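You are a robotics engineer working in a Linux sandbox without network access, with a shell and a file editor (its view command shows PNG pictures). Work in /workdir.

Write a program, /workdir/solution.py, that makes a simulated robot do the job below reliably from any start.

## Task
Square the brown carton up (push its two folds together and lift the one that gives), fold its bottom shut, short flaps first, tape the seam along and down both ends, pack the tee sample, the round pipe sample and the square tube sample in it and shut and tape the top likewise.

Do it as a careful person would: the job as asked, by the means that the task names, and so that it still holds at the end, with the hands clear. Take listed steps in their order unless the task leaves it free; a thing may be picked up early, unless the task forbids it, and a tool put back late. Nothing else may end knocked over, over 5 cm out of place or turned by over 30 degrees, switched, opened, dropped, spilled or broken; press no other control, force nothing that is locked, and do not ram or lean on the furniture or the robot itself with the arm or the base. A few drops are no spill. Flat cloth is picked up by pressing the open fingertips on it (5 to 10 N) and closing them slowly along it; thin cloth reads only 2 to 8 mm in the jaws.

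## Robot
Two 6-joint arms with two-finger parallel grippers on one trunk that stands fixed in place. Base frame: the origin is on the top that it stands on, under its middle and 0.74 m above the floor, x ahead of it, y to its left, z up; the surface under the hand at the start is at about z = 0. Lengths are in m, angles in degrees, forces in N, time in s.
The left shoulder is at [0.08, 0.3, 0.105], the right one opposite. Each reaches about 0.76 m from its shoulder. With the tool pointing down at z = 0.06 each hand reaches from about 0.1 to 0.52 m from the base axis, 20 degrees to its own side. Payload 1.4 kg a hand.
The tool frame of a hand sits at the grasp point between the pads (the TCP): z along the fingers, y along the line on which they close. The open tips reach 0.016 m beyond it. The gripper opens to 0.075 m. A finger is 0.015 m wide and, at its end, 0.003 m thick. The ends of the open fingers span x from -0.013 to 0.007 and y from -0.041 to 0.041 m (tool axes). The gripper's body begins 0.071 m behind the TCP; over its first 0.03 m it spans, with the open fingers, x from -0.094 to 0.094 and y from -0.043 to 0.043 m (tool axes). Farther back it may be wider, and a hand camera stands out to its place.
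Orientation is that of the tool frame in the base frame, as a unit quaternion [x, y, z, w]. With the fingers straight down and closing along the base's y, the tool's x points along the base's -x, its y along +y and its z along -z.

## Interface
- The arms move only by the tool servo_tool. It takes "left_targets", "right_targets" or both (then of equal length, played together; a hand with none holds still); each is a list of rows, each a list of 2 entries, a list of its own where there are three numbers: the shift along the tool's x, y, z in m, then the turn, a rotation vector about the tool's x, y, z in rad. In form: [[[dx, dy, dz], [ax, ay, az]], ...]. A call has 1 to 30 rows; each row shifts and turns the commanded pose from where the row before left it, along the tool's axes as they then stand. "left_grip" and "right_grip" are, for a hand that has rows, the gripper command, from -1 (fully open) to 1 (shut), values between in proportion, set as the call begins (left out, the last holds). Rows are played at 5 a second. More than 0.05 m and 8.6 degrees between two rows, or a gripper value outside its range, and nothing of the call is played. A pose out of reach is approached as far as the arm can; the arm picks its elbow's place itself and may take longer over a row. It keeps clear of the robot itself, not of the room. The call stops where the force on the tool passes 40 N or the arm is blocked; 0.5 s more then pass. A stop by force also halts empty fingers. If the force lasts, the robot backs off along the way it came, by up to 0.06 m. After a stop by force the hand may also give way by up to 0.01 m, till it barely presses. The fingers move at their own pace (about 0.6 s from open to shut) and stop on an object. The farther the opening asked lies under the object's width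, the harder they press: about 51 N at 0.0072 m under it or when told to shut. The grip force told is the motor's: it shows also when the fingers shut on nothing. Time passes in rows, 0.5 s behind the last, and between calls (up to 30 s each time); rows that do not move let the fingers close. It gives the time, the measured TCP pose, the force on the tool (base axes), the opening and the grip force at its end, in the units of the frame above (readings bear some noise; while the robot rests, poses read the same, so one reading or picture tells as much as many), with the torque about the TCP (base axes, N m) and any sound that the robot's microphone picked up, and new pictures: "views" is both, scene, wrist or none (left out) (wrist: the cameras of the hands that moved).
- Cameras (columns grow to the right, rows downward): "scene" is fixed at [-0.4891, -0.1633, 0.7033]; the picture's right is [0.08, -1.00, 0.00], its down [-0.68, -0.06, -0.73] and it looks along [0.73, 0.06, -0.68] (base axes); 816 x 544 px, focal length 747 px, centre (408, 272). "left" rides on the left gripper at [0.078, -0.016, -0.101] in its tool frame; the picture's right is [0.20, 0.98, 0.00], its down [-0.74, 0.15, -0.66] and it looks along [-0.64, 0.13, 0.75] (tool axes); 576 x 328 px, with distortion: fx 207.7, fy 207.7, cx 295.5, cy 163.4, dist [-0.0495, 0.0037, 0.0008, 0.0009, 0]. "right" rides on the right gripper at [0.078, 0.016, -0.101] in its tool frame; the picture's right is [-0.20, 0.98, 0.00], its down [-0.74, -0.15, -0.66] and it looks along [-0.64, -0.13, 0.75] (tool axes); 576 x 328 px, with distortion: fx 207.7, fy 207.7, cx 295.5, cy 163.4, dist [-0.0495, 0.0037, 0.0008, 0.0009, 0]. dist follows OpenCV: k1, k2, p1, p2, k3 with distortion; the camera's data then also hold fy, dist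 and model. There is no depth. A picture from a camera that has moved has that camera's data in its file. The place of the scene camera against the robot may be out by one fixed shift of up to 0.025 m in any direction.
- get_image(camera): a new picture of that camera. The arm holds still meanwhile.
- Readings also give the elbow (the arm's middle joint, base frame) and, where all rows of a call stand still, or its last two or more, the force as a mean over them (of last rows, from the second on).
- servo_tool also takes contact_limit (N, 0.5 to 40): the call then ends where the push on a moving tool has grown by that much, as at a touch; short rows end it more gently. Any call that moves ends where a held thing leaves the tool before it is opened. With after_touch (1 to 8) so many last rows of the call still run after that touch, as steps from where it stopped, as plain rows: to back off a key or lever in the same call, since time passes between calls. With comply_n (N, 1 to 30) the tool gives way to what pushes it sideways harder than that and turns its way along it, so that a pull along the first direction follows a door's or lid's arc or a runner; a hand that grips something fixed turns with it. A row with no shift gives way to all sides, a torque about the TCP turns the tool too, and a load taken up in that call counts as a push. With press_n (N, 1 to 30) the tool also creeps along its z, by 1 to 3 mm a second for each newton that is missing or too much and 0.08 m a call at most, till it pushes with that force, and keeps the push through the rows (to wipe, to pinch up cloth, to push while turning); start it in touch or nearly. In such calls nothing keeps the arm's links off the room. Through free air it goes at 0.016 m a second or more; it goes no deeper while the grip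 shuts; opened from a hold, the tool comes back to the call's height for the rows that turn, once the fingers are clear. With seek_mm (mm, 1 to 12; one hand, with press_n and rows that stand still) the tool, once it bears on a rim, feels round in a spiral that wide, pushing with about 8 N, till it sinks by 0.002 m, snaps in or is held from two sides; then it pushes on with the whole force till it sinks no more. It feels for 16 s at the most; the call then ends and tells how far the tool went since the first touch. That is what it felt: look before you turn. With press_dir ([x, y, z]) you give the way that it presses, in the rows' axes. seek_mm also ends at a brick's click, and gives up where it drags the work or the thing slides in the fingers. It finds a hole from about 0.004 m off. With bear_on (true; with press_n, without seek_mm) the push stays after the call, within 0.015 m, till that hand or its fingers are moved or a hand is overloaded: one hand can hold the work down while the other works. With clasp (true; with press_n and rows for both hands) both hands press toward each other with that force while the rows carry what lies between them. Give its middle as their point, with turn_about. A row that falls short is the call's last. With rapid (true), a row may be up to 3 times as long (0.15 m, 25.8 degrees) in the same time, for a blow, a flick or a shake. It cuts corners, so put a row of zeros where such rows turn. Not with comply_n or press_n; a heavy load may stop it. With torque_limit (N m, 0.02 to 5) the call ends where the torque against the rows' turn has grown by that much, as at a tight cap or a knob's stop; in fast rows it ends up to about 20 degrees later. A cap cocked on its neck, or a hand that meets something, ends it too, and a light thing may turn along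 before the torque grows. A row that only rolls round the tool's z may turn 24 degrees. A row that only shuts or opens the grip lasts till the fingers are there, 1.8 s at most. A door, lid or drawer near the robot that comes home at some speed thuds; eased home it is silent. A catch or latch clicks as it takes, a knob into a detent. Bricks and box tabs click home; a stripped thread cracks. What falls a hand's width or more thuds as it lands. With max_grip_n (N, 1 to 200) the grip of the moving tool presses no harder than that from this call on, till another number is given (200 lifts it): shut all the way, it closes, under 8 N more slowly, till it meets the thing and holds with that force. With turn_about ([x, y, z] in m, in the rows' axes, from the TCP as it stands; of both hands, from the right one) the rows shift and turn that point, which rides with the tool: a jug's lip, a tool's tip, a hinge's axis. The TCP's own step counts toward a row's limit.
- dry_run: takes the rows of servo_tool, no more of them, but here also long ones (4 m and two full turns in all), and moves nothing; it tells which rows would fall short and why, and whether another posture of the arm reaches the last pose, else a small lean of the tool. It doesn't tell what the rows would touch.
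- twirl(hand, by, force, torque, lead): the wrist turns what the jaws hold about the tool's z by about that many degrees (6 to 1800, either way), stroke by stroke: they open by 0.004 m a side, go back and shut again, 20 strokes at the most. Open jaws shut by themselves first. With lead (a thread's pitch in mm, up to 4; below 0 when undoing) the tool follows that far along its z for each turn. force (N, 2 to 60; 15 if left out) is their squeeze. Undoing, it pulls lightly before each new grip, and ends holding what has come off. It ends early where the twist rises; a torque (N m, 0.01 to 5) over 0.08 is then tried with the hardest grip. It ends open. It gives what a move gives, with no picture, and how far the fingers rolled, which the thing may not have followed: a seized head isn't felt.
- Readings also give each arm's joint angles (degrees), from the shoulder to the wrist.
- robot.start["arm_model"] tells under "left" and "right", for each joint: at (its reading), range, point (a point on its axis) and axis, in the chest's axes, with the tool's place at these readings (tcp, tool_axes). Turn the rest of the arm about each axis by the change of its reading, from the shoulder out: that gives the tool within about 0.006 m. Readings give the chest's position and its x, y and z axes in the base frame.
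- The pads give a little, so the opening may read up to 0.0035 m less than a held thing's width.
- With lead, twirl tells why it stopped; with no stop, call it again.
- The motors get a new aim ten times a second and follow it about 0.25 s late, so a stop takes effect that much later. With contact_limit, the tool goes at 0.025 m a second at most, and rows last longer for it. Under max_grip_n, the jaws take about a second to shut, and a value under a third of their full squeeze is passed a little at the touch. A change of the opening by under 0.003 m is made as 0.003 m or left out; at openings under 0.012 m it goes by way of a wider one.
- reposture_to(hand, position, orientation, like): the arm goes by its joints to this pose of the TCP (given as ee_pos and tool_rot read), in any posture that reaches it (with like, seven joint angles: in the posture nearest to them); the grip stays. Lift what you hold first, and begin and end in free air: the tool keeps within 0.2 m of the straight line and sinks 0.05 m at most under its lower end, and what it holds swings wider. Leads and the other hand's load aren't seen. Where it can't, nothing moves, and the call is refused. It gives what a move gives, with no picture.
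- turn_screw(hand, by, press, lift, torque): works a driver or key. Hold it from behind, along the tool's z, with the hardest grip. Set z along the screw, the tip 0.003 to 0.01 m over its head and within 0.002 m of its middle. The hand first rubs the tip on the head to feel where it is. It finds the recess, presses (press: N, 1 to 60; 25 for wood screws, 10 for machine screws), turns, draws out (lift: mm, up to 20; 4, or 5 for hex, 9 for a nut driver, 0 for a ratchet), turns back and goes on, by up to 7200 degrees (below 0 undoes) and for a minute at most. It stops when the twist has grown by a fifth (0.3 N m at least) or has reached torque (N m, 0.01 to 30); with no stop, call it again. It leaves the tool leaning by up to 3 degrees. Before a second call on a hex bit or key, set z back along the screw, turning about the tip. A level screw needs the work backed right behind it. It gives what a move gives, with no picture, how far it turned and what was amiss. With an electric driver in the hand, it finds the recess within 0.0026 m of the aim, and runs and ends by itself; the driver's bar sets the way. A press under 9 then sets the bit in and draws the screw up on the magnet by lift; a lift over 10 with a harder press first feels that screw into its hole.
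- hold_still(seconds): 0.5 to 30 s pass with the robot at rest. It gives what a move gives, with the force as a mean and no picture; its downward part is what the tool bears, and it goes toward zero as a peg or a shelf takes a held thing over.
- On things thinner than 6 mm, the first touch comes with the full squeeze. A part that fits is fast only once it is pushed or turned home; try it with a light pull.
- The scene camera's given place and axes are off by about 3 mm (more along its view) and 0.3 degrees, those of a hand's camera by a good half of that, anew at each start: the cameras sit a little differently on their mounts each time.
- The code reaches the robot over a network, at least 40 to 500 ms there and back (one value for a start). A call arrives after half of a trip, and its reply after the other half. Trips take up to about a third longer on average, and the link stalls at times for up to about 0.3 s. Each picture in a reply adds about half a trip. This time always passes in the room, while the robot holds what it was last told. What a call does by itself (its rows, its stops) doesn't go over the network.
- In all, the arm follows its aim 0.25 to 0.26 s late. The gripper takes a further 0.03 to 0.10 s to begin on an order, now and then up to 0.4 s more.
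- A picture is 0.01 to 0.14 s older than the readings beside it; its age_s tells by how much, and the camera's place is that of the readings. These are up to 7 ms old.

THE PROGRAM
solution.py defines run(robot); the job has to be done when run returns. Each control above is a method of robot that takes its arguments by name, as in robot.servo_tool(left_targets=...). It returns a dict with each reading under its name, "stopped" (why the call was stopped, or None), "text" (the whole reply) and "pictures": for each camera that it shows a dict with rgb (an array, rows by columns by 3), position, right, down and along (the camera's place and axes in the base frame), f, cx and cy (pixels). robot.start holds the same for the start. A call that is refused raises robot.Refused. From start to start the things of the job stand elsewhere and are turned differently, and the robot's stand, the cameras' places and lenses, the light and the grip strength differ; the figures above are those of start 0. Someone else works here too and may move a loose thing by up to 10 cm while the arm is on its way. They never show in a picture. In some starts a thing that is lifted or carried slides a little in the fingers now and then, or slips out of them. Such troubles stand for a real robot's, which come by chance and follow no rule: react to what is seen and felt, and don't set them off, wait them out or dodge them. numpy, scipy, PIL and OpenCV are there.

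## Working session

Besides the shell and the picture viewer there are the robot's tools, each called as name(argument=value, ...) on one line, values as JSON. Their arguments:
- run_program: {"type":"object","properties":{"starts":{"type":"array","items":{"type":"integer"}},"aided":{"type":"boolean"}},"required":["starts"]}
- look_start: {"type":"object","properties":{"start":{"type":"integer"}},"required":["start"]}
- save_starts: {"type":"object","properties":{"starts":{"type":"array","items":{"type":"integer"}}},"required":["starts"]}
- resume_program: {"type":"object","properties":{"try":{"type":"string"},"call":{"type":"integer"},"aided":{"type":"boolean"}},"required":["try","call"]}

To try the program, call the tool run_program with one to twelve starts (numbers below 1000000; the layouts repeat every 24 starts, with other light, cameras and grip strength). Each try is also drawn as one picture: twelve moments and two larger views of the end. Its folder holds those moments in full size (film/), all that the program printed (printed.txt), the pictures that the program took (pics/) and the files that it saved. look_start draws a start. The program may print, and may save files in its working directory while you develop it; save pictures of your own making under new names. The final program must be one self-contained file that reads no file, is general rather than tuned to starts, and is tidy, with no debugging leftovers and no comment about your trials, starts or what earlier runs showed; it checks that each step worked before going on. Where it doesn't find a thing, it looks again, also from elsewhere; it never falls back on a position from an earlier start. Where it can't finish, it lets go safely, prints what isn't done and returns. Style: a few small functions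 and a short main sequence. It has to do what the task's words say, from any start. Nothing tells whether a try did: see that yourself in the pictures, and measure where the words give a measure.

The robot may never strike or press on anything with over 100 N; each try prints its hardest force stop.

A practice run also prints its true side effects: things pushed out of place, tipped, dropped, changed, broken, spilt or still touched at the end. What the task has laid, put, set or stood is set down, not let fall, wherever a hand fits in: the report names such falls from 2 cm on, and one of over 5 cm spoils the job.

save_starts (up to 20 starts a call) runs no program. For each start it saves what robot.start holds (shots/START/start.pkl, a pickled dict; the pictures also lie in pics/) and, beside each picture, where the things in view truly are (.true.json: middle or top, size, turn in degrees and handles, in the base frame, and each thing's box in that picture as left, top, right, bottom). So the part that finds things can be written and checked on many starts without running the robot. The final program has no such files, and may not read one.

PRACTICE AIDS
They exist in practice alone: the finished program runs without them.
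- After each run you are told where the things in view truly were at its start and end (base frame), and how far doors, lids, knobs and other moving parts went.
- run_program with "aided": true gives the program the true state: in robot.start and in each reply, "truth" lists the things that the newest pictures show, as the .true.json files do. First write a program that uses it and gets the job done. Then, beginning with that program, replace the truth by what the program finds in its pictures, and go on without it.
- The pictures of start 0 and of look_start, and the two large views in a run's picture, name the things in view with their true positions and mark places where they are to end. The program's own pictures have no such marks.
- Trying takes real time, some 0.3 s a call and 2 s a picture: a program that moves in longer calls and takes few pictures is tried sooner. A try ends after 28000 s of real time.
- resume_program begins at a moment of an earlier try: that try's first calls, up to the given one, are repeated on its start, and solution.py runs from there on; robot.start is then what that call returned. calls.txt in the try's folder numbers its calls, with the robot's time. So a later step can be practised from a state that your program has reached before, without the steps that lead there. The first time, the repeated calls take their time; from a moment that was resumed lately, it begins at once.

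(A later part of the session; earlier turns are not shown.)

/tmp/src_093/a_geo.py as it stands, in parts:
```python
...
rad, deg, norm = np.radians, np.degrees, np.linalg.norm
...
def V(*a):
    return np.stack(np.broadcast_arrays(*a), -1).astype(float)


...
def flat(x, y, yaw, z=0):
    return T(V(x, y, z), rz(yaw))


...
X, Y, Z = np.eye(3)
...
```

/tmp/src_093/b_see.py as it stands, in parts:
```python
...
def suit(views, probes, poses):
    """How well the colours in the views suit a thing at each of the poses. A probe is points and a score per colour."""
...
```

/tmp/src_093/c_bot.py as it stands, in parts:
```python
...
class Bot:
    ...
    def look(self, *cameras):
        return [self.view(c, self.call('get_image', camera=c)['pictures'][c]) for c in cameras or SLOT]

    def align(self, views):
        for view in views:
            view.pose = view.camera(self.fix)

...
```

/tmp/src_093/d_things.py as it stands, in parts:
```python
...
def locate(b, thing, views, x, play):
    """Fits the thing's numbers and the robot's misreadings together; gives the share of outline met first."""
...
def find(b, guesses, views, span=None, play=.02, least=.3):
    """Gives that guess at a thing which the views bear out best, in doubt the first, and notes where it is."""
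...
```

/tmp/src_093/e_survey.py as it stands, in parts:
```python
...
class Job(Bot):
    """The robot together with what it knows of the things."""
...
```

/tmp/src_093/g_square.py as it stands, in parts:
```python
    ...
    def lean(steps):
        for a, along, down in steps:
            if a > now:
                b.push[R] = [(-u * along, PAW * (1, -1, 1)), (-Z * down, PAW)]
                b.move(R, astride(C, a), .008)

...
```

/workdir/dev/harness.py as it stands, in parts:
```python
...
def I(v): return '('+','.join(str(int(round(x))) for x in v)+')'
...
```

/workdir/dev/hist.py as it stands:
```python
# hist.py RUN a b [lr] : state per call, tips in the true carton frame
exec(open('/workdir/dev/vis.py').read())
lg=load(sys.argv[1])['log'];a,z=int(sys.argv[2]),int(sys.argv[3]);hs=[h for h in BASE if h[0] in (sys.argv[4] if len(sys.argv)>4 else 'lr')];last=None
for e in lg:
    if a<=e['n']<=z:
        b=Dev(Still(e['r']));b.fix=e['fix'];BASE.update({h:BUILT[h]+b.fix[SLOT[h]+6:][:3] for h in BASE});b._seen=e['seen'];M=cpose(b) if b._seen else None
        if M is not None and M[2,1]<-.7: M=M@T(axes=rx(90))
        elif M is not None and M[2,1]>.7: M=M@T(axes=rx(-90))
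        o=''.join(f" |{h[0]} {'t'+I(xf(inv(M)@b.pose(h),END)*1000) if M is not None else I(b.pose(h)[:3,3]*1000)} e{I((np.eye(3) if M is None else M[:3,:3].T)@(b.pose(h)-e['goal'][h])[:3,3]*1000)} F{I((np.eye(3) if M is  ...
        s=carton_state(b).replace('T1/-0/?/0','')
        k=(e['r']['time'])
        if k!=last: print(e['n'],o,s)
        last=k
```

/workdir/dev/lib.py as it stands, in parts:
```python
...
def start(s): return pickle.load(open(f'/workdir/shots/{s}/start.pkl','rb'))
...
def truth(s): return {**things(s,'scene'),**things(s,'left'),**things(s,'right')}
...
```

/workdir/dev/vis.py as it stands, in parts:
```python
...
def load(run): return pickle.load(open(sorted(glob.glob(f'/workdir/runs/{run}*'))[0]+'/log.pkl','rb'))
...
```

```bash
cd /workdir && python3 - <<'E'
import re
for r in ('093_start44','093_start25','093_start52'):
  t=open(f'runs/{r}/printed.txt').read()
  for m in list(re.finditer(r'#aside (\S+)\n(.*?)(?:== put|TROUBLE)',t,re.S)):
    rows=re.findall(r'^#(\d+) \((-?\d+),(-?\d+),(\d+),\S+ ro \((-?\d+),(-?\d+),(-?\d+)\) F \((-?\d+),\S+,(-?\d+)\) ?(?:Y(-?\d+) lean(-?\d+))? d\((-?\d+),\S+,(-?\d+)\) \S+(.*)',m[2],re.M)
    rows=[x for x in rows if int(x[1])>60 and int(x[1])<150]
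    print(r[-2:],rows[0][0],' '.join(f"{x[1]},{x[2]}/{x[3]}>{x[4]},{x[6]}[{x[7]},{x[8]}]{x[13].strip().upper()[:4]}" for x in rows[:-2]),'d',rows[3][11],rows[3][12]);print()
E
```

```text
44 709 74,6/57>71,6[-3,7]RIP 86,6/56>81,7[-3,7]RIP 94,7/55>86,8[-4,1] 94,8/54>91,10[-6,-5] 99,8/54>96,10[-4,-3]RIP 104,8/54>104,10[-3,-3] 109,8/54>119,2[-2,-6] 130,-7/42>136,-16[-2,0] 126,-10/38>120,-14[-1,0] 126,-10/38>117,-14[1,-5] 126,-28/38>117,-31[3,1] 126,-46/38>117,-49[4,0] 126,-64/38>118,-68[3,1] 126,-64/46>118,-63[5,-10] d 7 -1

44 863 72,8/57>75,8[-3,8]RIP 81,8/56>82,9[-2,8]RIP 89,9/55>88,9[-4,7] 89,9/54>89,12[-4,5] 94,9/54>91,12[-4,0] 99,9/54>97,13[-4,-4]RIP 104,9/54>103,13[-4,-3] 109,9/54>123,4[-2,-4] 130,-6/42>140,-17[-2,0] 126,-9/38>123,-16[0,1] 126,-9/38>120,-15[0,-5] 126,-27/38>121,-32[3,1] 126,-45/38>121,-50[2,0] 126,-63/38>121,-68[3,1] 126,-63/46>121,-64[4,-10] d 5 -1

44 1022 70,7/58>76,7[-4,9]RIP 80,7/56>84,7[-4,7]RIP 88,7/55>90,7[-4,8] 88,7/54>92,10[-2,5] 93,7/54>94,10[-3,0] 98,7/54>100,11[-4,-2]RIP 103,7/54>106,11[-4,-3] 108,7/54>111,10[-5,-3] 113,7/54>129,0[-1,-5] 130,-8/42>144,-19[-1,0] 126,-11/38>127,-19[-1,0] 126,-11/38>123,-19[-1,-6] 126,-29/38>124,-34[4,0] 126,-47/38>124,-52[4,1]RIP 126,-65/38>124,-71[3,0] 126,-65/46>124,-66[5,-9] d 5 1

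44 1624 71,7/58>76,8[-4,9]RIP 80,8/56>82,8[-4,6] 88,8/55>89,9[-4,2] 88,9/54>92,11[-4,4] 93,9/54>95,12[-6,-2]RIP 98,9/54>101,12[-5,-2] 103,9/54>106,12[-5,-1] 108,9/54>122,5[-1,-5] 130,-7/42>142,-17[-3,-1] 126,-10/38>123,-17[-2,0] 126,-10/38>120,-17[-2,-4] 126,-28/38>120,-32[4,1] 126,-46/38>121,-51[4,1] 126,-64/38>121,-69[4,1] d 4 0

44 1779 69,8/58>76,9[-4,7] 79,9/57>84,9[-3,5]RIP 87,9/56>90,9[-5,6] 87,9/54>94,12[-3,5] 92,9/54>97,12[-4,0]RIP 97,9/54>103,13[-5,-3] 102,9/54>107,13[-5,-2] 107,9/54>114,12[-4,-3] 112,9/54>128,-2[-4,-5] 130,-6/42>142,-14[-2,-1] 126,-9/38>126,-15[-2,1] 126,-9/38>123,-16[-1,-3] 126,-27/38>123,-32[3,0] 126,-45/38>123,-50[2,2] 126,-63/38>124,-67[4,2]SNAP 126,-63/46>123,-64[10,-4] d 4 -2

25 646 78,6/57>65,6[-4,9]RIP 94,6/55>76,7[-4,10] 103,7/54>84,8[-4,1]RIP 111,8/53>95,7[-5,1] 111,7/54>99,8[1,-4]RIP 116,7/54>106,8[-4,-4] 121,7/54>111,8[-6,-4] 126,7/54>126,-1[-2,-5] 130,-8/42>130,-13[-2,0] 126,-11/38>126,-15[0,0] 126,-11/38>123,-13[3,-1]RIP 126,-29/38>116,-29[4,0]RIP 126,-47/38>112,-46[6,0]RIP 126,-65/38>112,-63[5,1] 126,-65/46>113,-63[4,-10] d 4 2

25 1316 79,9/57>65,9[-3,7]RIP 94,9/55>78,10[-5,2] 102,10/54>87,10[-6,2]RIP 102,10/54>87,11[-1,-3] 107,10/54>95,11[-5,-3] 112,10/54>103,11[-6,-2] 117,10/54>109,11[-6,-2] 122,10/54>118,9[-4,-5] 127,10/54>128,-3[-4,-5] 130,-6/42>130,-8[-2,2] 126,-9/38>126,-11[0,0] 126,-9/38>124,-10[2,0]RIP 126,-27/38>124,-27[4,1]RIP 126,-45/38>124,-41[6,2]RIP 126,-63/38>124,-60[6,1]SNAP 126,-63/46>124,-60[11,-5] d 2 -1

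52 652 79,4/57>65,5[-3,7]RIP, 94,5/55>75,6[-3,2] 104,6/54>86,7[-3,0]RIP 104,7/54>89,8[-1,-5] 109,7/54>97,8[-4,-4] 114,7/54>104,8[-4,-3]RIP 119,7/54>110,8[-5,-4] 124,7/54>123,3[-3,-6] 130,-8/42>129,-10[-1,1] 126,-11/38>126,-12[1,1] 126,-11/38>122,-12[3,-1]RIP 126,-29/38>122,-28[4,1]RIP 126,-47/38>120,-46[4,1]RIP 126,-65/38>120,-61[5,0] d 3 3

52 1294 80,5/56>65,6[-5,2]RIP, 95,6/55>81,8[-4,2] 103,8/54>90,8[-5,2]RIP 103,8/54>90,9[0,-3] 108,8/54>95,9[-6,-3] 113,8/54>101,9[-6,-3]RIP 118,8/54>106,9[-5,-2] 123,8/54>111,9[-6,-3] 128,8/54>116,9[-5,-3] 133,8/54>132,-5[-5,-6] 130,-8/42>128,-15[-1,0] 126,-11/38>126,-18[2,1] 126,-11/38>124,-17[6,-1]RIP 126,-29/38>123,-33[4,2]RIP 126,-47/38>123,-51[4,0]RIP 126,-65/38>124,-69[5,2]SNAP d 2 0
```

```bash
cd /workdir && ls runs/093_start44/pics | sort -n | awk -F_ '$1>=750 && $1<=770' | tr '\n' ' '; cat dev/legq.py; cat dev/vw.py
```

```text
# legq.py RUN:mark ... rectified pictures of the left and right end after taping
exec(open('/workdir/dev/vis.py').read())
ims=[]
for a in sys.argv[1:]:
    run,mark=a.split(':');lg=load(run);s=lg['marks'][mark];b=revive(s);Q=seam(b.carton);vs=[review(e,b.fix) for e in lg['views'] if s['n']-14<=e[0]<=s['n']]
    col=[]
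    for x in (.114,-.114):
        P=xf(Q,grid([x],np.arange(-.08,.08,.001),np.arange(.01,-.11,-.001))).reshape(160,120,3).transpose(1,0,2);n=Q[:3,0]*np.sign(x);c=P[50,80]
        v=max(vs,key=lambda v:(~v.hidden(P[10:70:6,50:110:6].reshape(-1,3))).mean()*(unit(v.pose[:3,3]-c)@n)/norm(v.pose[:3,3]-c)**.3)
        uv=np.float32(v.pixels(P));im=cv2.remap(np.uint8(255*np.clip(v.rgb[:,:,::-1]/255,0,1)**.7),uv[...,0],uv[...,1],1);im=cv2.resize(im,None,fx=1.5,fy=1.5)
        for z in (0,20,40,60): cv2.line(im,(0,int((10+z)*1.5)),(14,int((10+z)*1.5)),(0,255,255),1)
        col.append(im)
    im=np.vstack(col);cv2.putText(im,a[4:].replace('start',''),(60,12),0,.45,(0,255,255),1);ims.append(im)
tile(ims,6)
# vw.py RUN call,call.. : montage of the raw views of those calls
import sys,pickle,glob,cv2,numpy as np
lg=pickle.load(open(sorted(glob.glob('/workdir/runs/'+sys.argv[1]+'*'))[0]+'/log.pkl','rb'));ns=eval('list('+sys.argv[2]+')' if 'range' in sys.argv[2] else sys.argv[2]+',')
ims=[]
for n,name,p,_ in lg['views']:
    if n in ns:
        im=cv2.imdecode(p['rgb'],1)[...,::-1].copy()
        if name=='scene': im=cv2.resize(im[60:470,150:816] if len(sys.argv)<4 else im,(576,328),interpolation=cv2.INTER_AREA)
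        cv2.putText(im,f'{n} {name}',(4,14),0,.5,(0,255,255),1);ims.append(im)
c=2 if len(ims)in(2,4) else 3
while len(ims)%c: ims.append(ims[0]*0)
cv2.imwrite('/workdir/viz/a.png',np.vstack([np.hstack(ims[i:i+c]) for i in range(0,len(ims),c)]))
```

```bash
cd /workdir && python3 - <<'E'
import pickle,cv2,numpy as np
lg=pickle.load(open('runs/093_start44/log.pkl','rb'))
print([(n,name) for n,name,_,_ in lg['views'] if 750<=n<=770 or 1660<=n<=1680])
ims=[]
for n,name,p,_ in lg['views']:
    if name=='left' and (758<=n<=768 or 1668<=n<=1679):
        im=cv2.imdecode(p['rgb'],1)[...,::-1].copy();im=cv2.resize(np.uint8(255*(im/255.)**.75),None,fx=1.25,fy=1.25);cv2.putText(im,f'{n}',(4,14),0,.5,(0,255,255),1);ims.append(im)
cv2.imwrite('viz/a.png',np.hstack(ims[:2]))
print(len(ims))
E
```

```text
[(758, 'left'), (759, 'right'), (760, 'scene'), (761, 'left'), (762, 'right'), (763, 'scene'), (767, 'right'), (768, 'scene'), (1666, 'left'), (1667, 'right'), (1668, 'scene'), (1669, 'left'), (1670, 'right'), (1671, 'scene'), (1673, 'left'), (1674, 'scene'), (1678, 'right'), (1679, 'scene')]
4
```

View /workdir/viz/a.png

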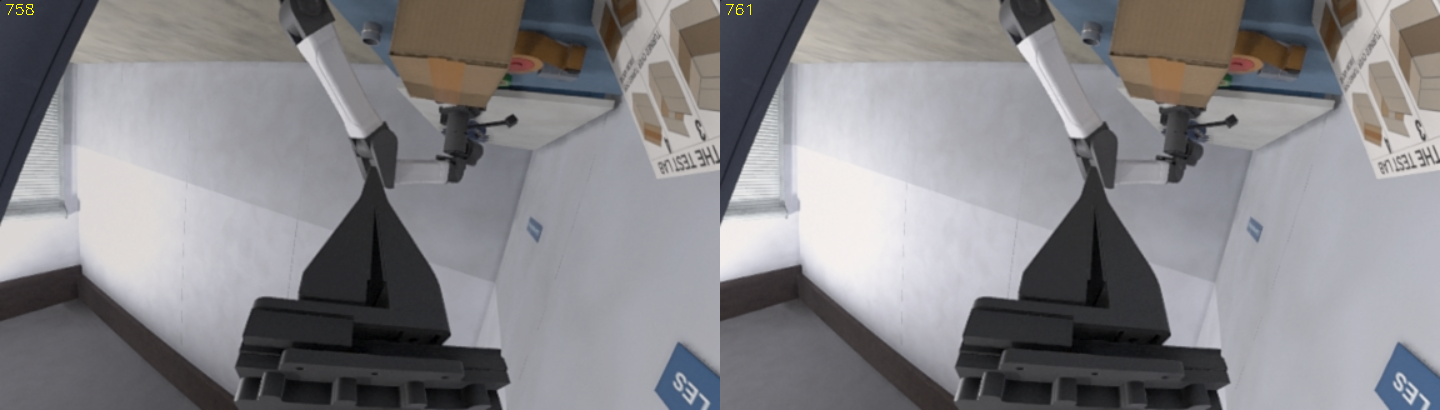

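```bash
cd /workdir && cat > dev/ripq.py <<'E'
import re,glob,sys
for d in sorted(x for p in sys.argv[1].split(',') for x in glob.glob('/workdir/runs/'+p+'*')):
  t=open(d+'/printed.txt').read();o=[]
  for m in re.finditer(r'#aside (\S+)\n(.*?)(?:== put|TROUBLE)(.*?)(?:==|TROUBLE)',t,re.S):
    rows=re.findall(r'^#(\d+) \((-?\d+),(-?\d+),(\d+),(-?\d+),\S+ ro \((-?\d+),(-?\d+),(-?\d+)\) F \((-?\d+),\S+,(-?\d+)\)(.*)',m[2],re.M)
    rows=[x for x in rows if int(x[1])>115 and int(x[3])<41]
    tint=re.findall(r'#tint \((.*)\)',m[3]);tint=tint[-1].split(',')[-4:] if tint else []
    o.append(''.join(('S' if 'snap' in x[10] else 'R' if 'rip' in x[10] else '.') for x in rows)+' '+''.join(x[8].replace('-','m')[-1] for x in rows[-3:])+' '+''.join('?' if v=='-99' else '#' if int(v)>1 else '_' for v in tint))
  if o: print(d.split('/')[-1].replace('_start','s'),' | '.join(o))
E
python3 dev/ripq.py 091,092,093
```

```text
091s1 ....RR 544 ####
091s10 ...RR 133 #### | .....R.RS 465 ####
091s12 .........R 282 ##__ | ..RRS 434 ####
091s13 ...RRR 735 ####
091s16 ..RR. 633 #### | ..RS 336 ####
091s19 ..RRR 333 #### | R....RS 345 ####
091s2 ..RRR 633 #### | ...RS 233 ####
091s22 ....... 233 ____ | .......RR 545 #### | ....RS 446 ####
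091s23 ..RRR 333 ####
091s3 ...RR 444 ####
091s6 ..RR 443 #### | ..RS 145 ####
092s0 .RR. 433 #### | ...RRS 446 ####
092s1 .....R.R.R 455 #### | ...RRS 335 ####
092s13 .....R.RR 645 #### | ...... 425 ____ | ..RRS 635 ####
092s14 ..RR 435 #### | ......R. 424 ###_
092s17 ...RR 634 #### | ....RS 335 ####
092s19 .........R 974 #### | ....RS 225 ####
092s20 ..RR 235 #### | ....RRS 134 ####
092s23 .........R 193 #### | ....... 435 ____ | ...RRS 235 ####
092s28 ....RR 255 #### | ..RS 041 ####
092s3 .....R.RR 975 #### | ...RRS 644 ####
092s7 .....R.RR 654 #### | ...... 334 ____ | ..R.S 654 ####
092s9 R...R. 344 ###_ | R... 254 ##__
093s25 .RRR. 465 #### | .RRRS 466 ####
093s31 .RRR. 554 ####
093s33 .RRR. 556 ####
093s34 .RRR. 454 #### | .R.RS 556 ####
093s35 .RRR. 466 #### | ..RRS 532 ####
093s37   ____ | .RRR. 444 #### | .RRRS 544 ####
093s38 .RRR. 454 ####
093s44 ..... 343 ____ | ..... 323 ____ | ...R. 443 #### | ..... 444 ____ | ....S 324 ____
093s52 .RRR. 445 #### | .RRRS 445 ####
```

```bash
cd /workdir && python3 - <<'E'
import pickle
lg=pickle.load(open('runs/093_start25/log.pkl','rb'))['log']
ks=set()
for e in lg: ks|=set(e['r'])
print(ks); print({str(e['r'].get('heard')) for e in lg})
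E
awk '/== s5/,/== s6/' runs/092_start1/printed.txt | head -0; grep -n -A12 "held thing left" runs/092_start1/printed.txt runs/087_start3/printed.txt | grep "gun\|left the\|#grasp" | cut -c1-210; sed -n '575,600p' runs/093_start44/printed.txt | grep "gun\|TROU" | cut -c1-150;  python3 dev/hist.py 093_start44 1808 1817 r | cut -c1-110; python3 dev/hist.py 093_start43 590 597 r | cut -c1-110
```

```text
{'stops so far', 'chest position', 'right_mean force', 'right_wrist_force', "right joints allow a turn about the tool's z of", 'right_moment', 'left_joint angles', "left joints allow a turn about the tool's z of", 'left_tool_rot', 'time', 'chest axes', 'right_finger_gap', 'right_ee_pos', 'left_moment', 'right_gripper_force', 'stopped', 'left_mean force', 'right_tool_rot', 'left_wrist_force', 'left_elbow', 'arm_model', 'heard', 'stopped in row 2 (left hand)', 'left_gripper_force', 'right_joint angles', 'left_finger_gap', 'left_ee_pos', 'right_elbow'}
{'None', 'rip', 'snap', 'rip, rip', 'snap, rip'}
runs/092_start1/printed.txt:237:   >>#960 ['stopped in row 1 (right hand): the held thing left the tool; the commanded pose is now the measured one']
runs/092_start1/printed.txt:238:TROUBLE #962 stopped in row 1 (right hand): the held thing left the tool; the commanded pose is now the measured one ['<lambda>:2347', 'pack:2324', 'fetch:2313', 'bring_closer:22
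runs/092_start1/printed.txt-250-#grasp square tube sample (9,-1,46,-6) 0.011
runs/087_start3/printed.txt:39:   >>#148 ['stopped in row 5 (right hand): the held thing left the tool; the commanded pose is now the measured one']
runs/087_start3/printed.txt:40:TROUBLE #149 stopped in row 5 (right hand): the held thing left the tool; the commanded pose is now the measured one ['make_room:2176', 'draw_near:2095', 'pick:1313', 'move:642', 
runs/087_start3/printed.txt-43-#165 find tape gun 3v 0.85 (550,-316,66)  err (-2,-3)(0)
runs/087_start3/printed.txt-44-#169 find tape gun 3v 0.86 (550,-318,66)  err (-2,-5)(0)
runs/087_start3/printed.txt-45-#grasp tape gun (0,0,82,2) 0.006
runs/087_start3/printed.txt-52-#spot tape gun (550,-318,66) 0.013
#1846 find tape gun 3v 0.78 (619,-554,109)  err (2,-2)(0)
TROUBLE #1847 the right hand cannot reach there ['tape:2047', 'pick:1315', 'approach:1258', 'bring:1226', 'travel:800']
TROUBLE #1871 the right hand cannot reach there ['tape:2047', 'pick:1315', 'approach:1258', 'bring:1226', 'travel:800']
1808  |r t(-242,23,177) e(-2,6,3) F(7,-1,-7) g22 W87.6 T93/96/90/90 C(328,-209,52)(-53,0,90)
1809  |r t(-228,24,293) e(-7,8,1) F(-3,-3,-9) g22 W87.6 T93/96/90/90 C(328,-209,52)(-53,0,90)
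1810  |r t(-227,24,291) e(-6,8,0) F(-4,-3,-9) g22 W87.6 T93/96/90/90 C(328,-209,52)(-53,0,90)
1811  |r t(-226,24,293) e(-6,8,2) F(-2,-2,-9) g22 W87.6 T93/96/90/90 C(328,-209,52)(-53,0,90)
1812  |r t(-13,127,310) e(-262,233,281) F(-2,-6,-11) g22 W87.6 T93/96/90/90 C(328,-209,52)(-53,0,90)
1813  |r t(273,-50,273) e(20,67,251) F(-6,-3,-13) g22 W87.6 T93/96/90/90 C(328,-209,52)(-53,0,90)
1814  |r t(290,-54,195) e(39,63,175) F(0,0,0) g0 W87.6 T93/96/90/90 C(328,-209,52)(-53,0,90)
1815  |r t(290,-54,195) e(39,63,175) F(-1,0,0) g0 W87.6 T93/96/90/90 C(328,-209,52)(-53,0,90)
1816  |r t(290,-53,195) e(0,0,0) F(-1,-1,-1) g0 W87.6 T93/96/90/90 C(328,-209,52)(-53,0,90)
1817  |r t(290,-54,193) e(-1,-1,-2) F(0,1,3) g30 W87.6 T93/96/90/90 C(328,-209,52)(-53,0,90)
590  |r t(374,-178,-122) e(2,0,-1) F(0,1,2) g60 W87.4 B96/95/53/53 T4/?/1/0 C(326,-207,127)(-52,0,-90)
591  |r t(370,-178,-121) e(-1,-1,-1) F(15,3,1) g60 W87.4 B96/95/53/53 T4/?/1/0 C(326,-207,127)(-52,0,-90)
592  |r t(371,-179,-121) e(-1,-2,-1) F(12,3,0) g22 W87.4 B96/95/53/53 T4/?/1/0 C(326,-207,127)(-52,0,-90)
593  |r t(376,-174,-61) e(2,-1,0) F(12,0,-2) g22 W87.4 B96/95/53/53 T4/?/1/0 C(326,-207,127)(-52,0,-90)
594  |r t(410,-115,-7) e(214,-122,-190) F(1,0,0) g0 W87.4 B96/95/53/53 T4/?/1/0 C(326,-207,127)(-52,0,-90)
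595  |r t(410,-115,-7) e(215,-122,-190) F(1,0,0) g0 W87.4 B96/95/53/53 T4/?/1/0 C(326,-207,127)(-52,0,-90)
596  |r t(410,-115,-7) e(0,-1,0) F(0,0,0) g0 W87.4 B96/95/53/53 T4/?/1/0 C(326,-207,127)(-52,0,-90)
597  |r t(411,-114,-9) e(0,1,-2) F(7,1,3) g30 W87.4 B96/95/53/53 T4/?/1/0 C(326,-207,127)(-52,0,-90)
```

```bash
cd /workdir && sed -n 1,30p runs/093_start47/printed.txt | cut -c1-170; python3 - <<'E'
exec(open('/workdir/dev/vis.py').read())
lg=load('093_start47')['log']
for e in lg[:12]:
    r=e['r'];t=e['seen'].get('leaflet',{})
    print(e['n'],round(r['time'],1),I(V(*r['left_ee_pos'])*1000),I(r['left_joint angles']),I(V(*r['right_ee_pos'])*1000),t.get('centre'),t.get('yaw'))
E
python3 dev/vw.py 093_start47 "range(0,8)"
```

```text
#3 find leaflet 3v 0.22 (652,-486,-54)  err (322,-494)(4)
#12 NOT FOUND carton 6v
#12 NOT FOUND leaflet 6v
#22 NOT FOUND carton 5v
TROUBLE #22 the carton is not to be seen []
#29 find leaflet 3v 0.40 (851,-61,-44)  err (616,84)(-30)
#36 find carton 6v 0.67 (29,-335,-26,3,0,1,0,0)  err (0,0)(0,1)
#36 find leaflet 6v 0.39 (857,-58,-46)  err (622,87)(-32)
#47 NOT FOUND carton 5v
TROUBLE #47 the carton is not to be seen []
#54 find leaflet 3v 0.38 (850,-65,-45)  err (674,133)(-22)
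#61 find carton 6v 0.56 (27,-332,-25,2,0,1,0,0)  err (-1,5)(0,0)
#61 find leaflet 6v 0.35 (820,1,-44)  err (598,174)(-17)
#71 NOT FOUND carton 5v
TROUBLE #71 the carton is not to be seen []
#78 find leaflet 3v 0.35 (821,2,-43)  err (622,172)(-14)
#85 find carton 6v 0.55 (29,-330,-28,3,0,1,0,0)  err (1,4)(0,1)
#85 find leaflet 6v 0.34 (851,-22,-44)  err (652,148)(-15)
#96 NOT FOUND carton 5v
TROUBLE #96 the carton is not to be seen []
Not done: finding the things, making room, squaring the carton up, turning it bottom up, folding its bottom, taping its bottom, turning it upright, packing the tee, packi
== end @100 t209 W2.0 C(93,-372,6)(-30,0,0)

                                                                                                                                                                          
1 0.0 (298,241,125) (11,4,0,100,76,89,11) (399,-293,122) [0.33, 0.008, 0.133] -58.0
2 0.0 (298,241,125) (11,4,0,100,76,89,11) (399,-293,122) [0.33, 0.008, 0.133] -58.0
3 0.0 (298,241,125) (11,4,0,100,76,89,11) (399,-293,122) [0.33, 0.008, 0.133] -58.0
4 3.6 (294,253,293) (11,-22,0,88,75,90,0) (399,-293,122) [0.326, 0.007, 0.133] -57.0
5 5.7 (295,254,293) (11,-22,0,88,75,90,0) (296,-299,290) [0.326, 0.007, 0.133] -57.0
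6 7.0 (286,180,252) (28,-18,0,93,71,90,-1) (297,-299,290) [0.313, -0.026, 0.133] -51.0
7 9.8 (206,29,216) (64,-13,0,100,57,93,-2) (297,-299,290) [0.242, -0.127, 0.133] -50.0
8 9.8 (206,29,216) (64,-13,0,100,57,93,-2) (297,-299,290) [0.242, -0.127, 0.133] -50.0
9 11.2 (206,29,216) (64,-13,0,100,57,93,-2) (294,-289,253) [0.242, -0.127, 0.133] -50.0
10 14.5 (206,28,216) (64,-13,0,100,56,93,-2) (284,-259,162) [0.243, -0.128, 0.133] -50.0
11 14.5 (206,28,216) (64,-13,0,100,56,93,-2) (284,-259,162) [0.243, -0.128, 0.133] -50.0
12 14.5 (206,28,216) (64,-13,0,100,56,93,-2) (284,-259,162) [0.243, -0.128, 0.133] -50.0
```

View /workdir/viz/a.png

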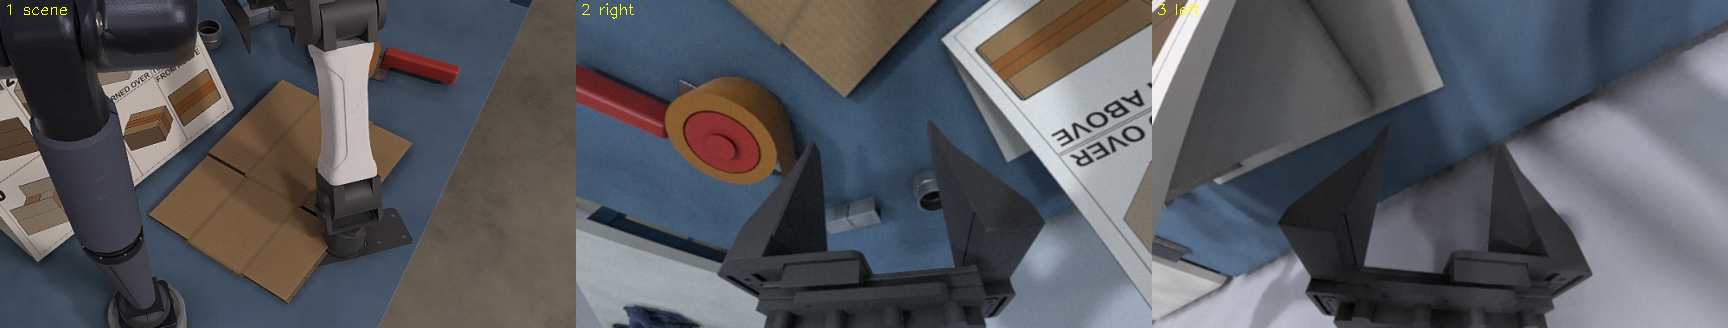

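save_starts(starts=[100,101,102,103,104,105,106,107,108,109,110,111,112,113,114,115,116,118,119,47])

```text
shots/100: start.pkl, pics/000_scene.true.json, pics/000_right.true.json, pics/000_left.true.json
shots/101: start.pkl, pics/000_scene.true.json, pics/000_right.true.json, pics/000_left.true.json
shots/102: start.pkl, pics/000_scene.true.json, pics/000_right.true.json, pics/000_left.true.json
shots/103: start.pkl, pics/000_scene.true.json, pics/000_right.true.json, pics/000_left.true.json
shots/104: start.pkl, pics/000_scene.true.json, pics/000_right.true.json, pics/000_left.true.json
shots/105: start.pkl, pics/000_scene.true.json, pics/000_right.true.json, pics/000_left.true.json
shots/106: start.pkl, pics/000_scene.true.json, pics/000_right.true.json, pics/000_left.true.json
shots/107: start.pkl, pics/000_scene.true.json, pics/000_right.true.json, pics/000_left.true.json
shots/108: start.pkl, pics/000_scene.true.json, pics/000_right.true.json, pics/000_left.true.json
shots/109: start.pkl, pics/000_scene.true.json, pics/000_right.true.json, pics/000_left.true.json
shots/110: start.pkl, pics/000_scene.true.json, pics/000_right.true.json, pics/000_left.true.json
shots/111: start.pkl, pics/000_scene.true.json, pics/000_right.true.json, pics/000_left.true.json
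shots/112: start.pkl, pics/000_scene.true.json, pics/000_right.true.json, pics/000_left.true.json
shots/113: start.pkl, pics/000_scene.true.json, pics/000_right.true.json, pics/000_left.true.json
shots/114: start.pkl, pics/000_scene.true.json, pics/000_right.true.json, pics/000_left.true.json
shots/115: start.pkl, pics/000_scene.true.json, pics/000_right.true.json, pics/000_left.true.json
shots/116: start.pkl, pics/000_scene.true.json, pics/000_right.true.json, pics/000_left.true.json
shots/118: start.pkl, pics/000_scene.true.json, pics/000_right.true.json, pics/000_left.true.json
shots/119: start.pkl, pics/000_scene.true.json, pics/000_right.true.json, pics/000_left.true.json
shots/47: start.pkl, pics/000_scene.true.json, pics/000_right.true.json, pics/000_left.true.json
```

save_starts(starts=[120,121,122,123,124,125,126,127,128,129,130,131,132,133,134,135,136,137,138,139])

```text
shots/120: start.pkl, pics/000_scene.true.json, pics/000_right.true.json, pics/000_left.true.json
shots/121: start.pkl, pics/000_scene.true.json, pics/000_right.true.json, pics/000_left.true.json
shots/122: start.pkl, pics/000_scene.true.json, pics/000_right.true.json, pics/000_left.true.json
shots/123: start.pkl, pics/000_scene.true.json, pics/000_right.true.json, pics/000_left.true.json
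shots/124: start.pkl, pics/000_scene.true.json, pics/000_right.true.json, pics/000_left.true.json
shots/125: start.pkl, pics/000_scene.true.json, pics/000_right.true.json, pics/000_left.true.json
shots/126: start.pkl, pics/000_scene.true.json, pics/000_right.true.json, pics/000_left.true.json
shots/127: start.pkl, pics/000_scene.true.json, pics/000_right.true.json, pics/000_left.true.json
shots/128: start.pkl, pics/000_scene.true.json, pics/000_right.true.json, pics/000_left.true.json
shots/129: start.pkl, pics/000_scene.true.json, pics/000_right.true.json, pics/000_left.true.json
shots/130: start.pkl, pics/000_scene.true.json, pics/000_right.true.json, pics/000_left.true.json
shots/131: start.pkl, pics/000_scene.true.json, pics/000_right.true.json, pics/000_left.true.json
shots/132: start.pkl, pics/000_scene.true.json, pics/000_right.true.json, pics/000_left.true.json
shots/133: start.pkl, pics/000_scene.true.json, pics/000_right.true.json, pics/000_left.true.json
shots/134: start.pkl, pics/000_scene.true.json, pics/000_right.true.json, pics/000_left.true.json
shots/135: start.pkl, pics/000_scene.true.json, pics/000_right.true.json, pics/000_left.true.json
shots/136: start.pkl, pics/000_scene.true.json, pics/000_right.true.json, pics/000_left.true.json
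shots/137: start.pkl, pics/000_scene.true.json, pics/000_right.true.json, pics/000_left.true.json
shots/138: start.pkl, pics/000_scene.true.json, pics/000_right.true.json, pics/000_left.true.json
shots/139: start.pkl, pics/000_scene.true.json, pics/000_right.true.json, pics/000_left.true.json
```

save_starts(starts=[140,142,143,144,145,146,147,148,149,150,151,152,153,154,155,156,157,158,159,167])

```text
shots/140: start.pkl, pics/000_scene.true.json, pics/000_right.true.json, pics/000_left.true.json
shots/142: start.pkl, pics/000_scene.true.json, pics/000_right.true.json, pics/000_left.true.json
shots/143: start.pkl, pics/000_scene.true.json, pics/000_right.true.json, pics/000_left.true.json
shots/144: start.pkl, pics/000_scene.true.json, pics/000_right.true.json, pics/000_left.true.json
shots/145: start.pkl, pics/000_scene.true.json, pics/000_right.true.json, pics/000_left.true.json
shots/146: start.pkl, pics/000_scene.true.json, pics/000_right.true.json, pics/000_left.true.json
shots/147: start.pkl, pics/000_scene.true.json, pics/000_right.true.json, pics/000_left.true.json
shots/148: start.pkl, pics/000_scene.true.json, pics/000_right.true.json, pics/000_left.true.json
shots/149: start.pkl, pics/000_scene.true.json, pics/000_right.true.json, pics/000_left.true.json
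shots/150: start.pkl, pics/000_scene.true.json, pics/000_right.true.json, pics/000_left.true.json
shots/151: start.pkl, pics/000_scene.true.json, pics/000_right.true.json, pics/000_left.true.json
shots/152: start.pkl, pics/000_scene.true.json, pics/000_right.true.json, pics/000_left.true.json
shots/153: start.pkl, pics/000_scene.true.json, pics/000_right.true.json, pics/000_left.true.json
shots/154: start.pkl, pics/000_scene.true.json, pics/000_right.true.json, pics/000_left.true.json
shots/155: start.pkl, pics/000_scene.true.json, pics/000_right.true.json, pics/000_left.true.json
shots/156: start.pkl, pics/000_scene.true.json, pics/000_right.true.json, pics/000_left.true.json
shots/157: start.pkl, pics/000_scene.true.json, pics/000_right.true.json, pics/000_left.true.json
shots/158: start.pkl, pics/000_scene.true.json, pics/000_right.true.json, pics/000_left.true.json
shots/159: start.pkl, pics/000_scene.true.json, pics/000_right.true.json, pics/000_left.true.json
shots/167: start.pkl, pics/000_scene.true.json, pics/000_right.true.json, pics/000_left.true.json
```

```bash
cd /workdir && cat src/b_see.py; sed -n 142,165p src/a_geo.py; cat dev/lib.py | head -20
```

```text
# ---------------------------------------------------------------- seeing

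BENCH, CARD, ORANGE, RED, GREEN, PLAIN = range(6)

# How far the readings may be off: for each arm its joints, its foot and its camera, then the scene camera's pose.
DOUBT = V(*[.6, .7, 1.1, 3, 2.2, 3, .002, .002, .005, .002, .002, .003] * 2, .013, .013, .013, .3, .3, .3)
SLOT = {L: 0, R: 12, 'scene': 24}


class View:
    """A picture, sorted into colours, with what of the robot stands in it."""

    def __init__(self, name, picture, hand=None, joints=None):
        self.name, self.lens, self.hand, self.joints = name, picture, hand, joints
        axes = np.stack([picture[k] for k in ('right', 'down', 'along')], 1)
        self.read = self.pose = T(picture['position'], Rotation.from_matrix(axes).as_matrix())
        self.rgb = np.float32(picture['rgb'])
        self.robot, self.screens = np.full(self.rgb.shape[:2], 9, np.float32), []

    def logs(self, blur):
        return np.log(cv2.GaussianBlur(self.rgb, (0, 0), blur) + 6).transpose(2, 0, 1)

    def white_balance(self):
        """How much of the bench before the robot the picture shows, and gains that give it its usual blue."""
        P = grid(np.arange(.2, .55, .005), np.arange(-.5, .1, .005), [0])
        r, g, b = (self.at(channel, self.pixels(P[~self.hidden(P)])) for channel in self.logs(1.5))
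        bench = (r - b < min(np.percentile(np.r_[r - b, 0], 15) + .15, -.15)) & (r - b > -.75)
        if not bench.any():
            return 0, np.ones(3)
        return bench.sum() / len(P), np.exp(V(-.2 - np.median((r - g)[bench]), 0, .17 - np.median((b - g)[bench])))

    def sort(self, gains):
        self.rgb *= gains
        r, g, b = self.logs(.8)
        tests = (np.minimum(g - r, g - b) > .25, r - b < -.19, r - g > np.maximum(.35, 2.2 * (g - b)), r - b > .74,
                 r - b > .27)
        self.colour = np.select(tests, [GREEN, BENCH, RED, ORANGE, CARD], PLAIN).astype(np.uint8)

    def camera(self, fix):
        """Where the camera truly is, if the readings are off by fix."""
        own = fix[SLOT[self.name]:]
        if self.name == 'scene':
            return shift(self.read, own[:3]) @ T(axes=rot(rad(own[3:6])))
        hand = shift(fk(self.name, self.joints + own[:6]), BUILT[self.name] + own[6:9] - BASE[self.name])
        return hand @ inv(self.hand) @ self.read @ T(own[9:12])

    def mask(self, balls, gap):
        """Notes how far off the robot is in each pixel; a hand's own fingers count as 0."""
        eye, A = self.pose[:3, 3], rad(np.arange(0, 360, 30))
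        for *centre, radius in sorted(balls.tolist(), key=lambda ball: -norm(ball[:3] - eye)):
            if xf(inv(self.pose), centre)[2] > radius:
                ring = xf(T(centre, frame(centre - eye, self.pose[:3, 0])), V(np.cos(A), np.sin(A), 0) * radius)
                cv2.fillConvexPoly(self.robot, np.int32(self.pixels(ring)), norm(centre - eye) - radius / 2)
        for part in hand_hulls(gap) if self.name in BASE else ():
            corners = cv2.convexHull(np.int32(self.pixels(xf(self.hand, part), self.read)))
            cv2.polylines(cv2.fillConvexPoly(self.robot, corners, 0), [corners], True, 0, 9)

    def pixels(self, P, pose=None):
        P, lens = xf(inv(self.pose if pose is None else pose), P), self.lens
        x, y = np.moveaxis(np.clip(P[..., :2] / np.maximum(P[..., 2:], 1e-4), -2.2, 2.2), -1, 0)
        k1, k2, p1, p2, k3 = lens.get('dist', np.zeros(5))
        s = x * x + y * y
        k = 1 + s * (k1 + s * (k2 + s * k3))
        x, y = x * k + 2 * p1 * x * y + p2 * (s + 2 * x * x), y * k + p1 * (s + 2 * y * y) + 2 * p2 * x * y
        return np.stack([lens['f'] * x + lens['cx'] - .5, lens.get('fy', lens['f']) * y + lens['cy'] - .5], -1)

    def at(self, image, uv, beyond=0):
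        u, v = np.moveaxis(np.int32(np.round(uv)), -1, 0)
        within = (u >= 0) & (u < image.shape[1]) & (v >= 0) & (v < image.shape[0])
        return np.where(within, image[v * within, u * within], beyond)

    def hidden(self, P):
        """Which points lie outside the picture, behind the robot or behind one of the solids that screen them."""
        eye = self.pose[:3, 3]
        behind = [entry(*screen, eye, P - eye) < 1 for screen in self.screens]
        return np.any(behind + [self.at(self.robot, self.pixels(P)) < norm(P - eye, axis=-1)], 0)


def entry(normals, offsets, eye, rays):
    """After what part of their length the rays enter a solid."""
    room, slope = offsets - normals @ eye, rays @ normals.T + 1e-12
    enter = np.where(slope < 0, room / slope, 0).max(-1)
    return np.where(enter < np.where(slope > 0, room / slope, np.inf).min(-1), enter, np.inf)


def hand_hulls(gap):
    g = gap / 2
    finger = np.array([(.007, g, .016), (-.003, g + .003, .016), (.007, g + .008, -.008), (.007, g, -.07),
                       (.007, g + .028, -.05), (-.06, g + .028, -.055), (-.06, g, -.055), (-.06, g + .028, -.08)])
    return finger, finger * (1, -1, 1), grid((-.09, -.005), (-.044, .044), (-.068, -.11))


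class Shape:
    """A prism of one colour, with points along its edges."""

    def __init__(self, outline, z0, z1, colour, step):
        A, self.colour = np.array(outline, float), colour
        B = np.roll(A, -1, 0)
        out = (B - A)[:, ::-1] * (1, -1) / norm(B - A, axis=1)[:, None]
        self.normals = np.vstack([np.c_[out, np.zeros(len(A))], Z, -Z])
        self.offsets = np.r_[(out * A).sum(1), z1, -z0]
        edges = [(V(*a, z), V(*b, z)) for a, b in zip(A, B) for z in (z0, z1)] + [(V(*a, z0), V(*a, z1)) for a in A]
        marks = [(a + (b - a) * (i + .5) / n, unit(b - a))
                 for a, b in edges for n in [round(norm(b - a) / step + .1)] for i in range(n)]
        self.points, self.ways = np.swapaxes(marks, 0, 1)


def block(lo, hi, colour, step=.012):
    return Shape([lo[:2], (hi[0], lo[1]), hi[:2], (lo[0], hi[1])], lo[2], hi[2], colour, step)


def drum(x, y, radius, z0, z1, colour, sides=24):
    A = rad(np.arange(sides) * 360 / sides)
    return Shape(np.c_[x + radius * np.cos(A), y + radius * np.sin(A)], z0, z1, colour, 7 * radius / sides)


def marks(shapes, poses):
    return np.concatenate([xf(M, s.points) for s, M in zip(shapes, np.moveaxis(poses, -3, 0))], -2)


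def cast(shapes, poses, eye, P):
    """Colour of the first shape on the way from the eye through each point (-1: none), and how far off it is."""
    depth = np.array([entry(*solid(M, s.normals, s.offsets), eye, P - eye) for s, M in zip(shapes, poses)])
    first = depth.min(0)
    return np.where(first < np.inf, V(*[s.colour for s in shapes])[depth.argmin(0)], -1), first


def outline(view, shapes, poses):
    """The marks that lie on a visible border of colours: numbers, inner colours and outward ways in the picture."""
    P, eye = marks(shapes, poses), view.pose[:3, 3]
    ways = np.concatenate([s.ways @ M[:3, :3].T for s, M in zip(shapes, poses)])
    mine = np.concatenate([[s.colour] * len(s.points) for s in shapes])
    side = np.cross(P - eye, ways)
    side *= (norm(P - eye, axis=1) / view.lens['f'] / (norm(side, axis=1) + 1e-9))[:, None]
    colour, depth = cast(shapes, poses, eye, P + V(-3, -.2, .2, 3)[:, None, None] * side)
    same, here = colour == mine, abs(depth - 1) < .008 / norm(P - eye, axis=1)
    sign = (same[0] & same[1] & here[1] & ~same[2] & ~same[3]) * 1 - (same[3] & same[2] & here[2] & ~same[1] & ~same[0])
    keep = np.flatnonzero(sign)
    keep = keep[~view.hidden(P[keep])]
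    uv = view.pixels(P[keep])
    along = view.pixels(P[keep] + ways[keep] * 1e-3) - uv
    out = along[:, ::-1] * (1, -1) / (norm(along, axis=1)[:, None] + 1e-9)
    out *= np.sign(((view.pixels(P[keep] + side[keep] * sign[keep, None]) - uv) * out).sum(1))[:, None]
    return keep, mine[keep], uv, out


def borders(view, uv, out, mine, reach):
    """How far along the outward ways the colours end, and where they clearly do."""
    t = np.arange(-reach - 5, reach + 6)
    spots = uv[:, None] + t[:, None] * out[:, None]
    inside = (view.at(view.colour, spots, 99) == mine[:, None]) * 1.
    inside[view.at(view.robot, spots) == 0] = .5
    step = sum(np.roll(inside, k, 1) - np.roll(inside, -k, 1) for k in (1, 2, 3, 4))[:, 5:-5]
    i = (step - abs(t[5:-5]) / reach).argmax(1)
    spots = np.float32(uv[:, None] + (t[5 + i, None] + np.arange(-3, 4))[..., None] * out[:, None])
    rgb = cv2.remap(view.rgb, spots, None, cv2.INTER_LINEAR)
    rgb = rgb - .7 * rgb.mean(-1, keepdims=True)
    drop = (rgb[:, 0] - rgb[:, -1])[:, None]
    share = np.clip(((rgb - rgb[:, -1:]) * drop).sum(-1) / ((drop * drop).sum(-1) + 1), 0, 1)
    return t[5 + i] + share.sum(1) - 3.2, step.max(1) >= 3


def refine(views, shapes, place, x, spread, play):
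    """Fits the numbers x, known to within their spread (a covariance), to the outlines in the views.

    place(x) gives the poses of the shapes and of the cameras; play is how far off the outlines may be at first.
    Gives x, its spread and the share of outline met."""
    prior, start, x = inv(spread), x, x.copy()
    for stage in np.geomspace(play, .0015, int(3 * np.log(play / .0015))):
        poses, cameras = place(x)
        found = []
        for view, view.pose in zip(views, cameras):
            keep, mine, uv, out = outline(view, shapes, poses)
            if len(keep):
                reach = int(4 + stage * view.lens['f'] / norm(poses[0][:3, 3] - view.pose[:3, 3]))
                off, clear = borders(view, uv, out, mine, reach)
                found.append((view, keep, out, (uv * out).sum(1) + off, clear, reach))
        if not found:
            return start, spread, 0

        def misses(x):
            poses, cameras = place(x)
            P = marks(shapes, poses)
            return np.concatenate([(view.pixels(P[keep], cameras[views.index(view)]) * out).sum(1) - seen
                                   for view, keep, out, seen, _, _ in found])

        clear = np.concatenate([f[4] for f in found])
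        width = np.concatenate([np.full(len(f[1]), f[5] / 2 - .8) for f in found])
        miss, steps = misses(x), np.sqrt(np.diag(spread)) * 1e-3
        J = np.array([(misses(x + d) - miss) / d.max() for d in np.diag(steps)]).T
        change = np.zeros(len(x))
        for _ in range(6):
            weight = clear / (1 + ((miss + J @ change) / width) ** 2) ** 2 / 4
            known = J.T @ (J * weight[:, None]) + prior
            change = -np.linalg.solve(known, J.T @ (weight * miss) + prior @ (x - start))
        x += change
    return x, inv(known), (clear & (abs(miss + J @ change) < 2)).sum() / (len(miss) + 10)


def suit(views, probes, poses):
    """How well the colours in the views suit a thing at each of the poses. A probe is points and a score per colour."""
    total = np.zeros(len(poses))
    for view in views:
        for points, scores in probes:
            P = xf(poses, points)
            uv = view.pixels(P)
            free = view.at(view.robot, uv) > norm(P - view.pose[:3, 3], axis=-1)
            total += (V(*scores)[view.at(view.colour, uv)] * free).mean(1)
    return total
def grid(*axes):
    return np.array(np.meshgrid(*axes), float).reshape(len(axes), -1).T


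def optimise(score, middle, span, step, count):
    """The numbers within the span around the middle for which score(*numbers) is highest."""
    rng = np.random.default_rng(0)
    tries = middle + np.vstack([0 * span, rng.uniform(-1, 1, (count, len(span))) * span])
    for size in (.8, .55, .35, .2, .1, 0):
        best = tries[np.argsort(-score(*tries.T))[:30]]
        tries = np.vstack([best, np.repeat(best, 12, 0) + rng.normal(size=(12 * len(best), len(span))) * step * size])
        tries = np.clip(tries, middle - span, middle + span)
    return tries[0]


def choose(room, usual, span, enough=.025):
    """Numbers near the usual ones for which room(*numbers) is enough, or else as large as can be."""
    usual, span = V(*usual), V(*span)
    return optimise(lambda *x: np.minimum(room(*x), enough) - .008 * norm((V(*x) - usual) / span, axis=-1),
                    usual, span, span / 3, 800)


# ---------------------------------------------------------------- the arms

import sys,json,os,glob,pickle,time
for f in sorted(glob.glob('/workdir/src/[a-y]_*.py')): exec(open(f).read())
np.set_printoptions(precision=4,suppress=True,linewidth=200)
def I(v): return '('+','.join(str(int(round(x))) for x in v)+')'
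def start(s): return pickle.load(open(f'/workdir/shots/{s}/start.pkl','rb'))
def things(s,c): return {t['name']:t for t in json.load(open(f'/workdir/shots/{s}/pics/000_{c}.true.json'))['things']}
def truth(s): return {**things(s,'scene'),**things(s,'left'),**things(s,'right')}
def loadpic(path):
    p={k:(np.array(v) if isinstance(v,list) else v) for k,v in json.load(open(path[:-4]+'.json')).items()}
    p['rgb']=cv2.imread(path)[:,:,::-1].copy();return p
def tile(ims,n,path='/workdir/viz/a.png',scale=1):
    h=max(i.shape[0] for i in ims);w=max(i.shape[1] for i in ims)
    ims=[cv2.copyMakeBorder(i,0,h-i.shape[0],0,w-i.shape[1],0) for i in ims]
    while len(ims)%n: ims.append(ims[0]*0)
    o=np.vstack([np.hstack(ims[i:i+n]) for i in range(0,len(ims),n)])
    if scale!=1:o=cv2.resize(o,None,fx=scale,fy=scale,interpolation=cv2.INTER_AREA if scale<1 else cv2.INTER_CUBIC)
    cv2.imwrite(path,o)
LAY=[s for s in range(24) if s!=21]
def campose(p): return T(p['position'],Rotation.from_matrix(np.stack([p['right'],p['down'],p['along']],1)).as_matrix())
def proj(pic,K,P):
```

```bash
cd /workdir && cat > dev/firstq.py <<'E'
exec(open('/workdir/dev/lib.py').read())
class Rob:
    Refused=KeyError
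    def __init__(s,st): s.start=st
    def get_image(s,camera): return s.start
S=sorted(int(x) for x in os.listdir('/workdir/shots') if x.isdigit())
k,n=int(sys.argv[1]),int(sys.argv[2]);o=[]
for s in S[k::n]:
    b=Job(Rob(start(s)));views=b.look('scene',R,L);t=truth(s).get('leaflet')
    if not t: print(s,'no truth');continue
    xt=V(*t['centre'][:2],t.get('yaw',0));t0=time.time()
    ok=first_leaflet(b,views) if 'first_leaflet' in globals() else find(b,[b.leaflet],views,(.3,.45,90),.03,.2)
    e=b.leaflet.x-xt;sh=getattr(b.leaflet,'share',0)
    good=ok and norm(e[:2])<.04 and abs(e[2])<8
    o.append(f'{sh:.2f}')
    if not good:
        b.align(views)
        print(s,s%24,'BAD',f'{sh:.2f}',I(e*(1000,1000,1)),'suit true/found',suit(views,b.leaflet.probes,np.array([flat(*xt),b.leaflet.pose])),'share at truth',round(locate(b,b.leaflet,views,xt,.03)[0],2),f'{time.time()-t0:.1f}s')
print(len(o),' '.join(sorted(o)))
E
(OMP_NUM_THREADS=1 python3 dev/firstq.py 0 2 > /tmp/f0.txt 2>&1 & OMP_NUM_THREADS=1 python3 dev/firstq.py 1 2 > /tmp/f1.txt 2>&1; wait); cat /tmp/f0.txt /tmp/f1.txt
```

```text
0 0 BAD 0.49 (38,-26,0) suit true/found [0.3925 0.721 ] share at truth 0.45 1.8s
10 no truth
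20 20 BAD 0.47 (-47,28,0) suit true/found [1.3793 1.2528] share at truth 0.57 0.7s
106 no truth
137 17 BAD 0.32 (30,-29,1) suit true/found [0.3652 2.0471] share at truth 0.29 1.5s
148 4 BAD 0.61 (66,-68,-1) suit true/found [ 0.3569 -0.7509] share at truth 0.62 0.7s
154 no truth
49 0.32 0.43 0.47 0.47 0.48 0.48 0.49 0.49 0.49 0.50 0.51 0.51 0.51 0.52 0.52 0.52 0.52 0.55 0.56 0.56 0.56 0.57 0.57 0.58 0.59 0.59 0.59 0.59 0.60 0.60 0.61 0.61 0.61 0.61 0.62 0.62 0.63 0.63 0.65 0.66 0.67 0.67 0.69 0.69 0.69 0.70 0.71 0.76 0.77
5 5 BAD 0.45 (66,-68,0) suit true/found [1.0554 0.6636] share at truth 0.45 1.5s
32 8 BAD 0.65 (83,-74,0) suit true/found [-0.5274  1.3197] share at truth 0.62 1.4s
47 23 BAD 0.45 (335,-503,13) suit true/found [ 0.3422 -0.1847] share at truth 0.72 1.2s
130 no truth
138 18 BAD 0.48 (61,-89,-4) suit true/found [1.0089 0.337 ] share at truth 0.6 1.6s
149 5 BAD 0.48 (69,-72,-1) suit true/found [ 0.2679 -1.1145] share at truth 0.56 0.8s
50 0.35 0.41 0.43 0.44 0.45 0.45 0.45 0.48 0.48 0.48 0.49 0.49 0.50 0.50 0.50 0.51 0.51 0.51 0.51 0.53 0.53 0.53 0.54 0.55 0.55 0.57 0.58 0.58 0.59 0.59 0.60 0.60 0.61 0.62 0.62 0.62 0.62 0.63 0.64 0.64 0.64 0.65 0.67 0.67 0.67 0.67 0.68 0.69 0.73 0.73
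```

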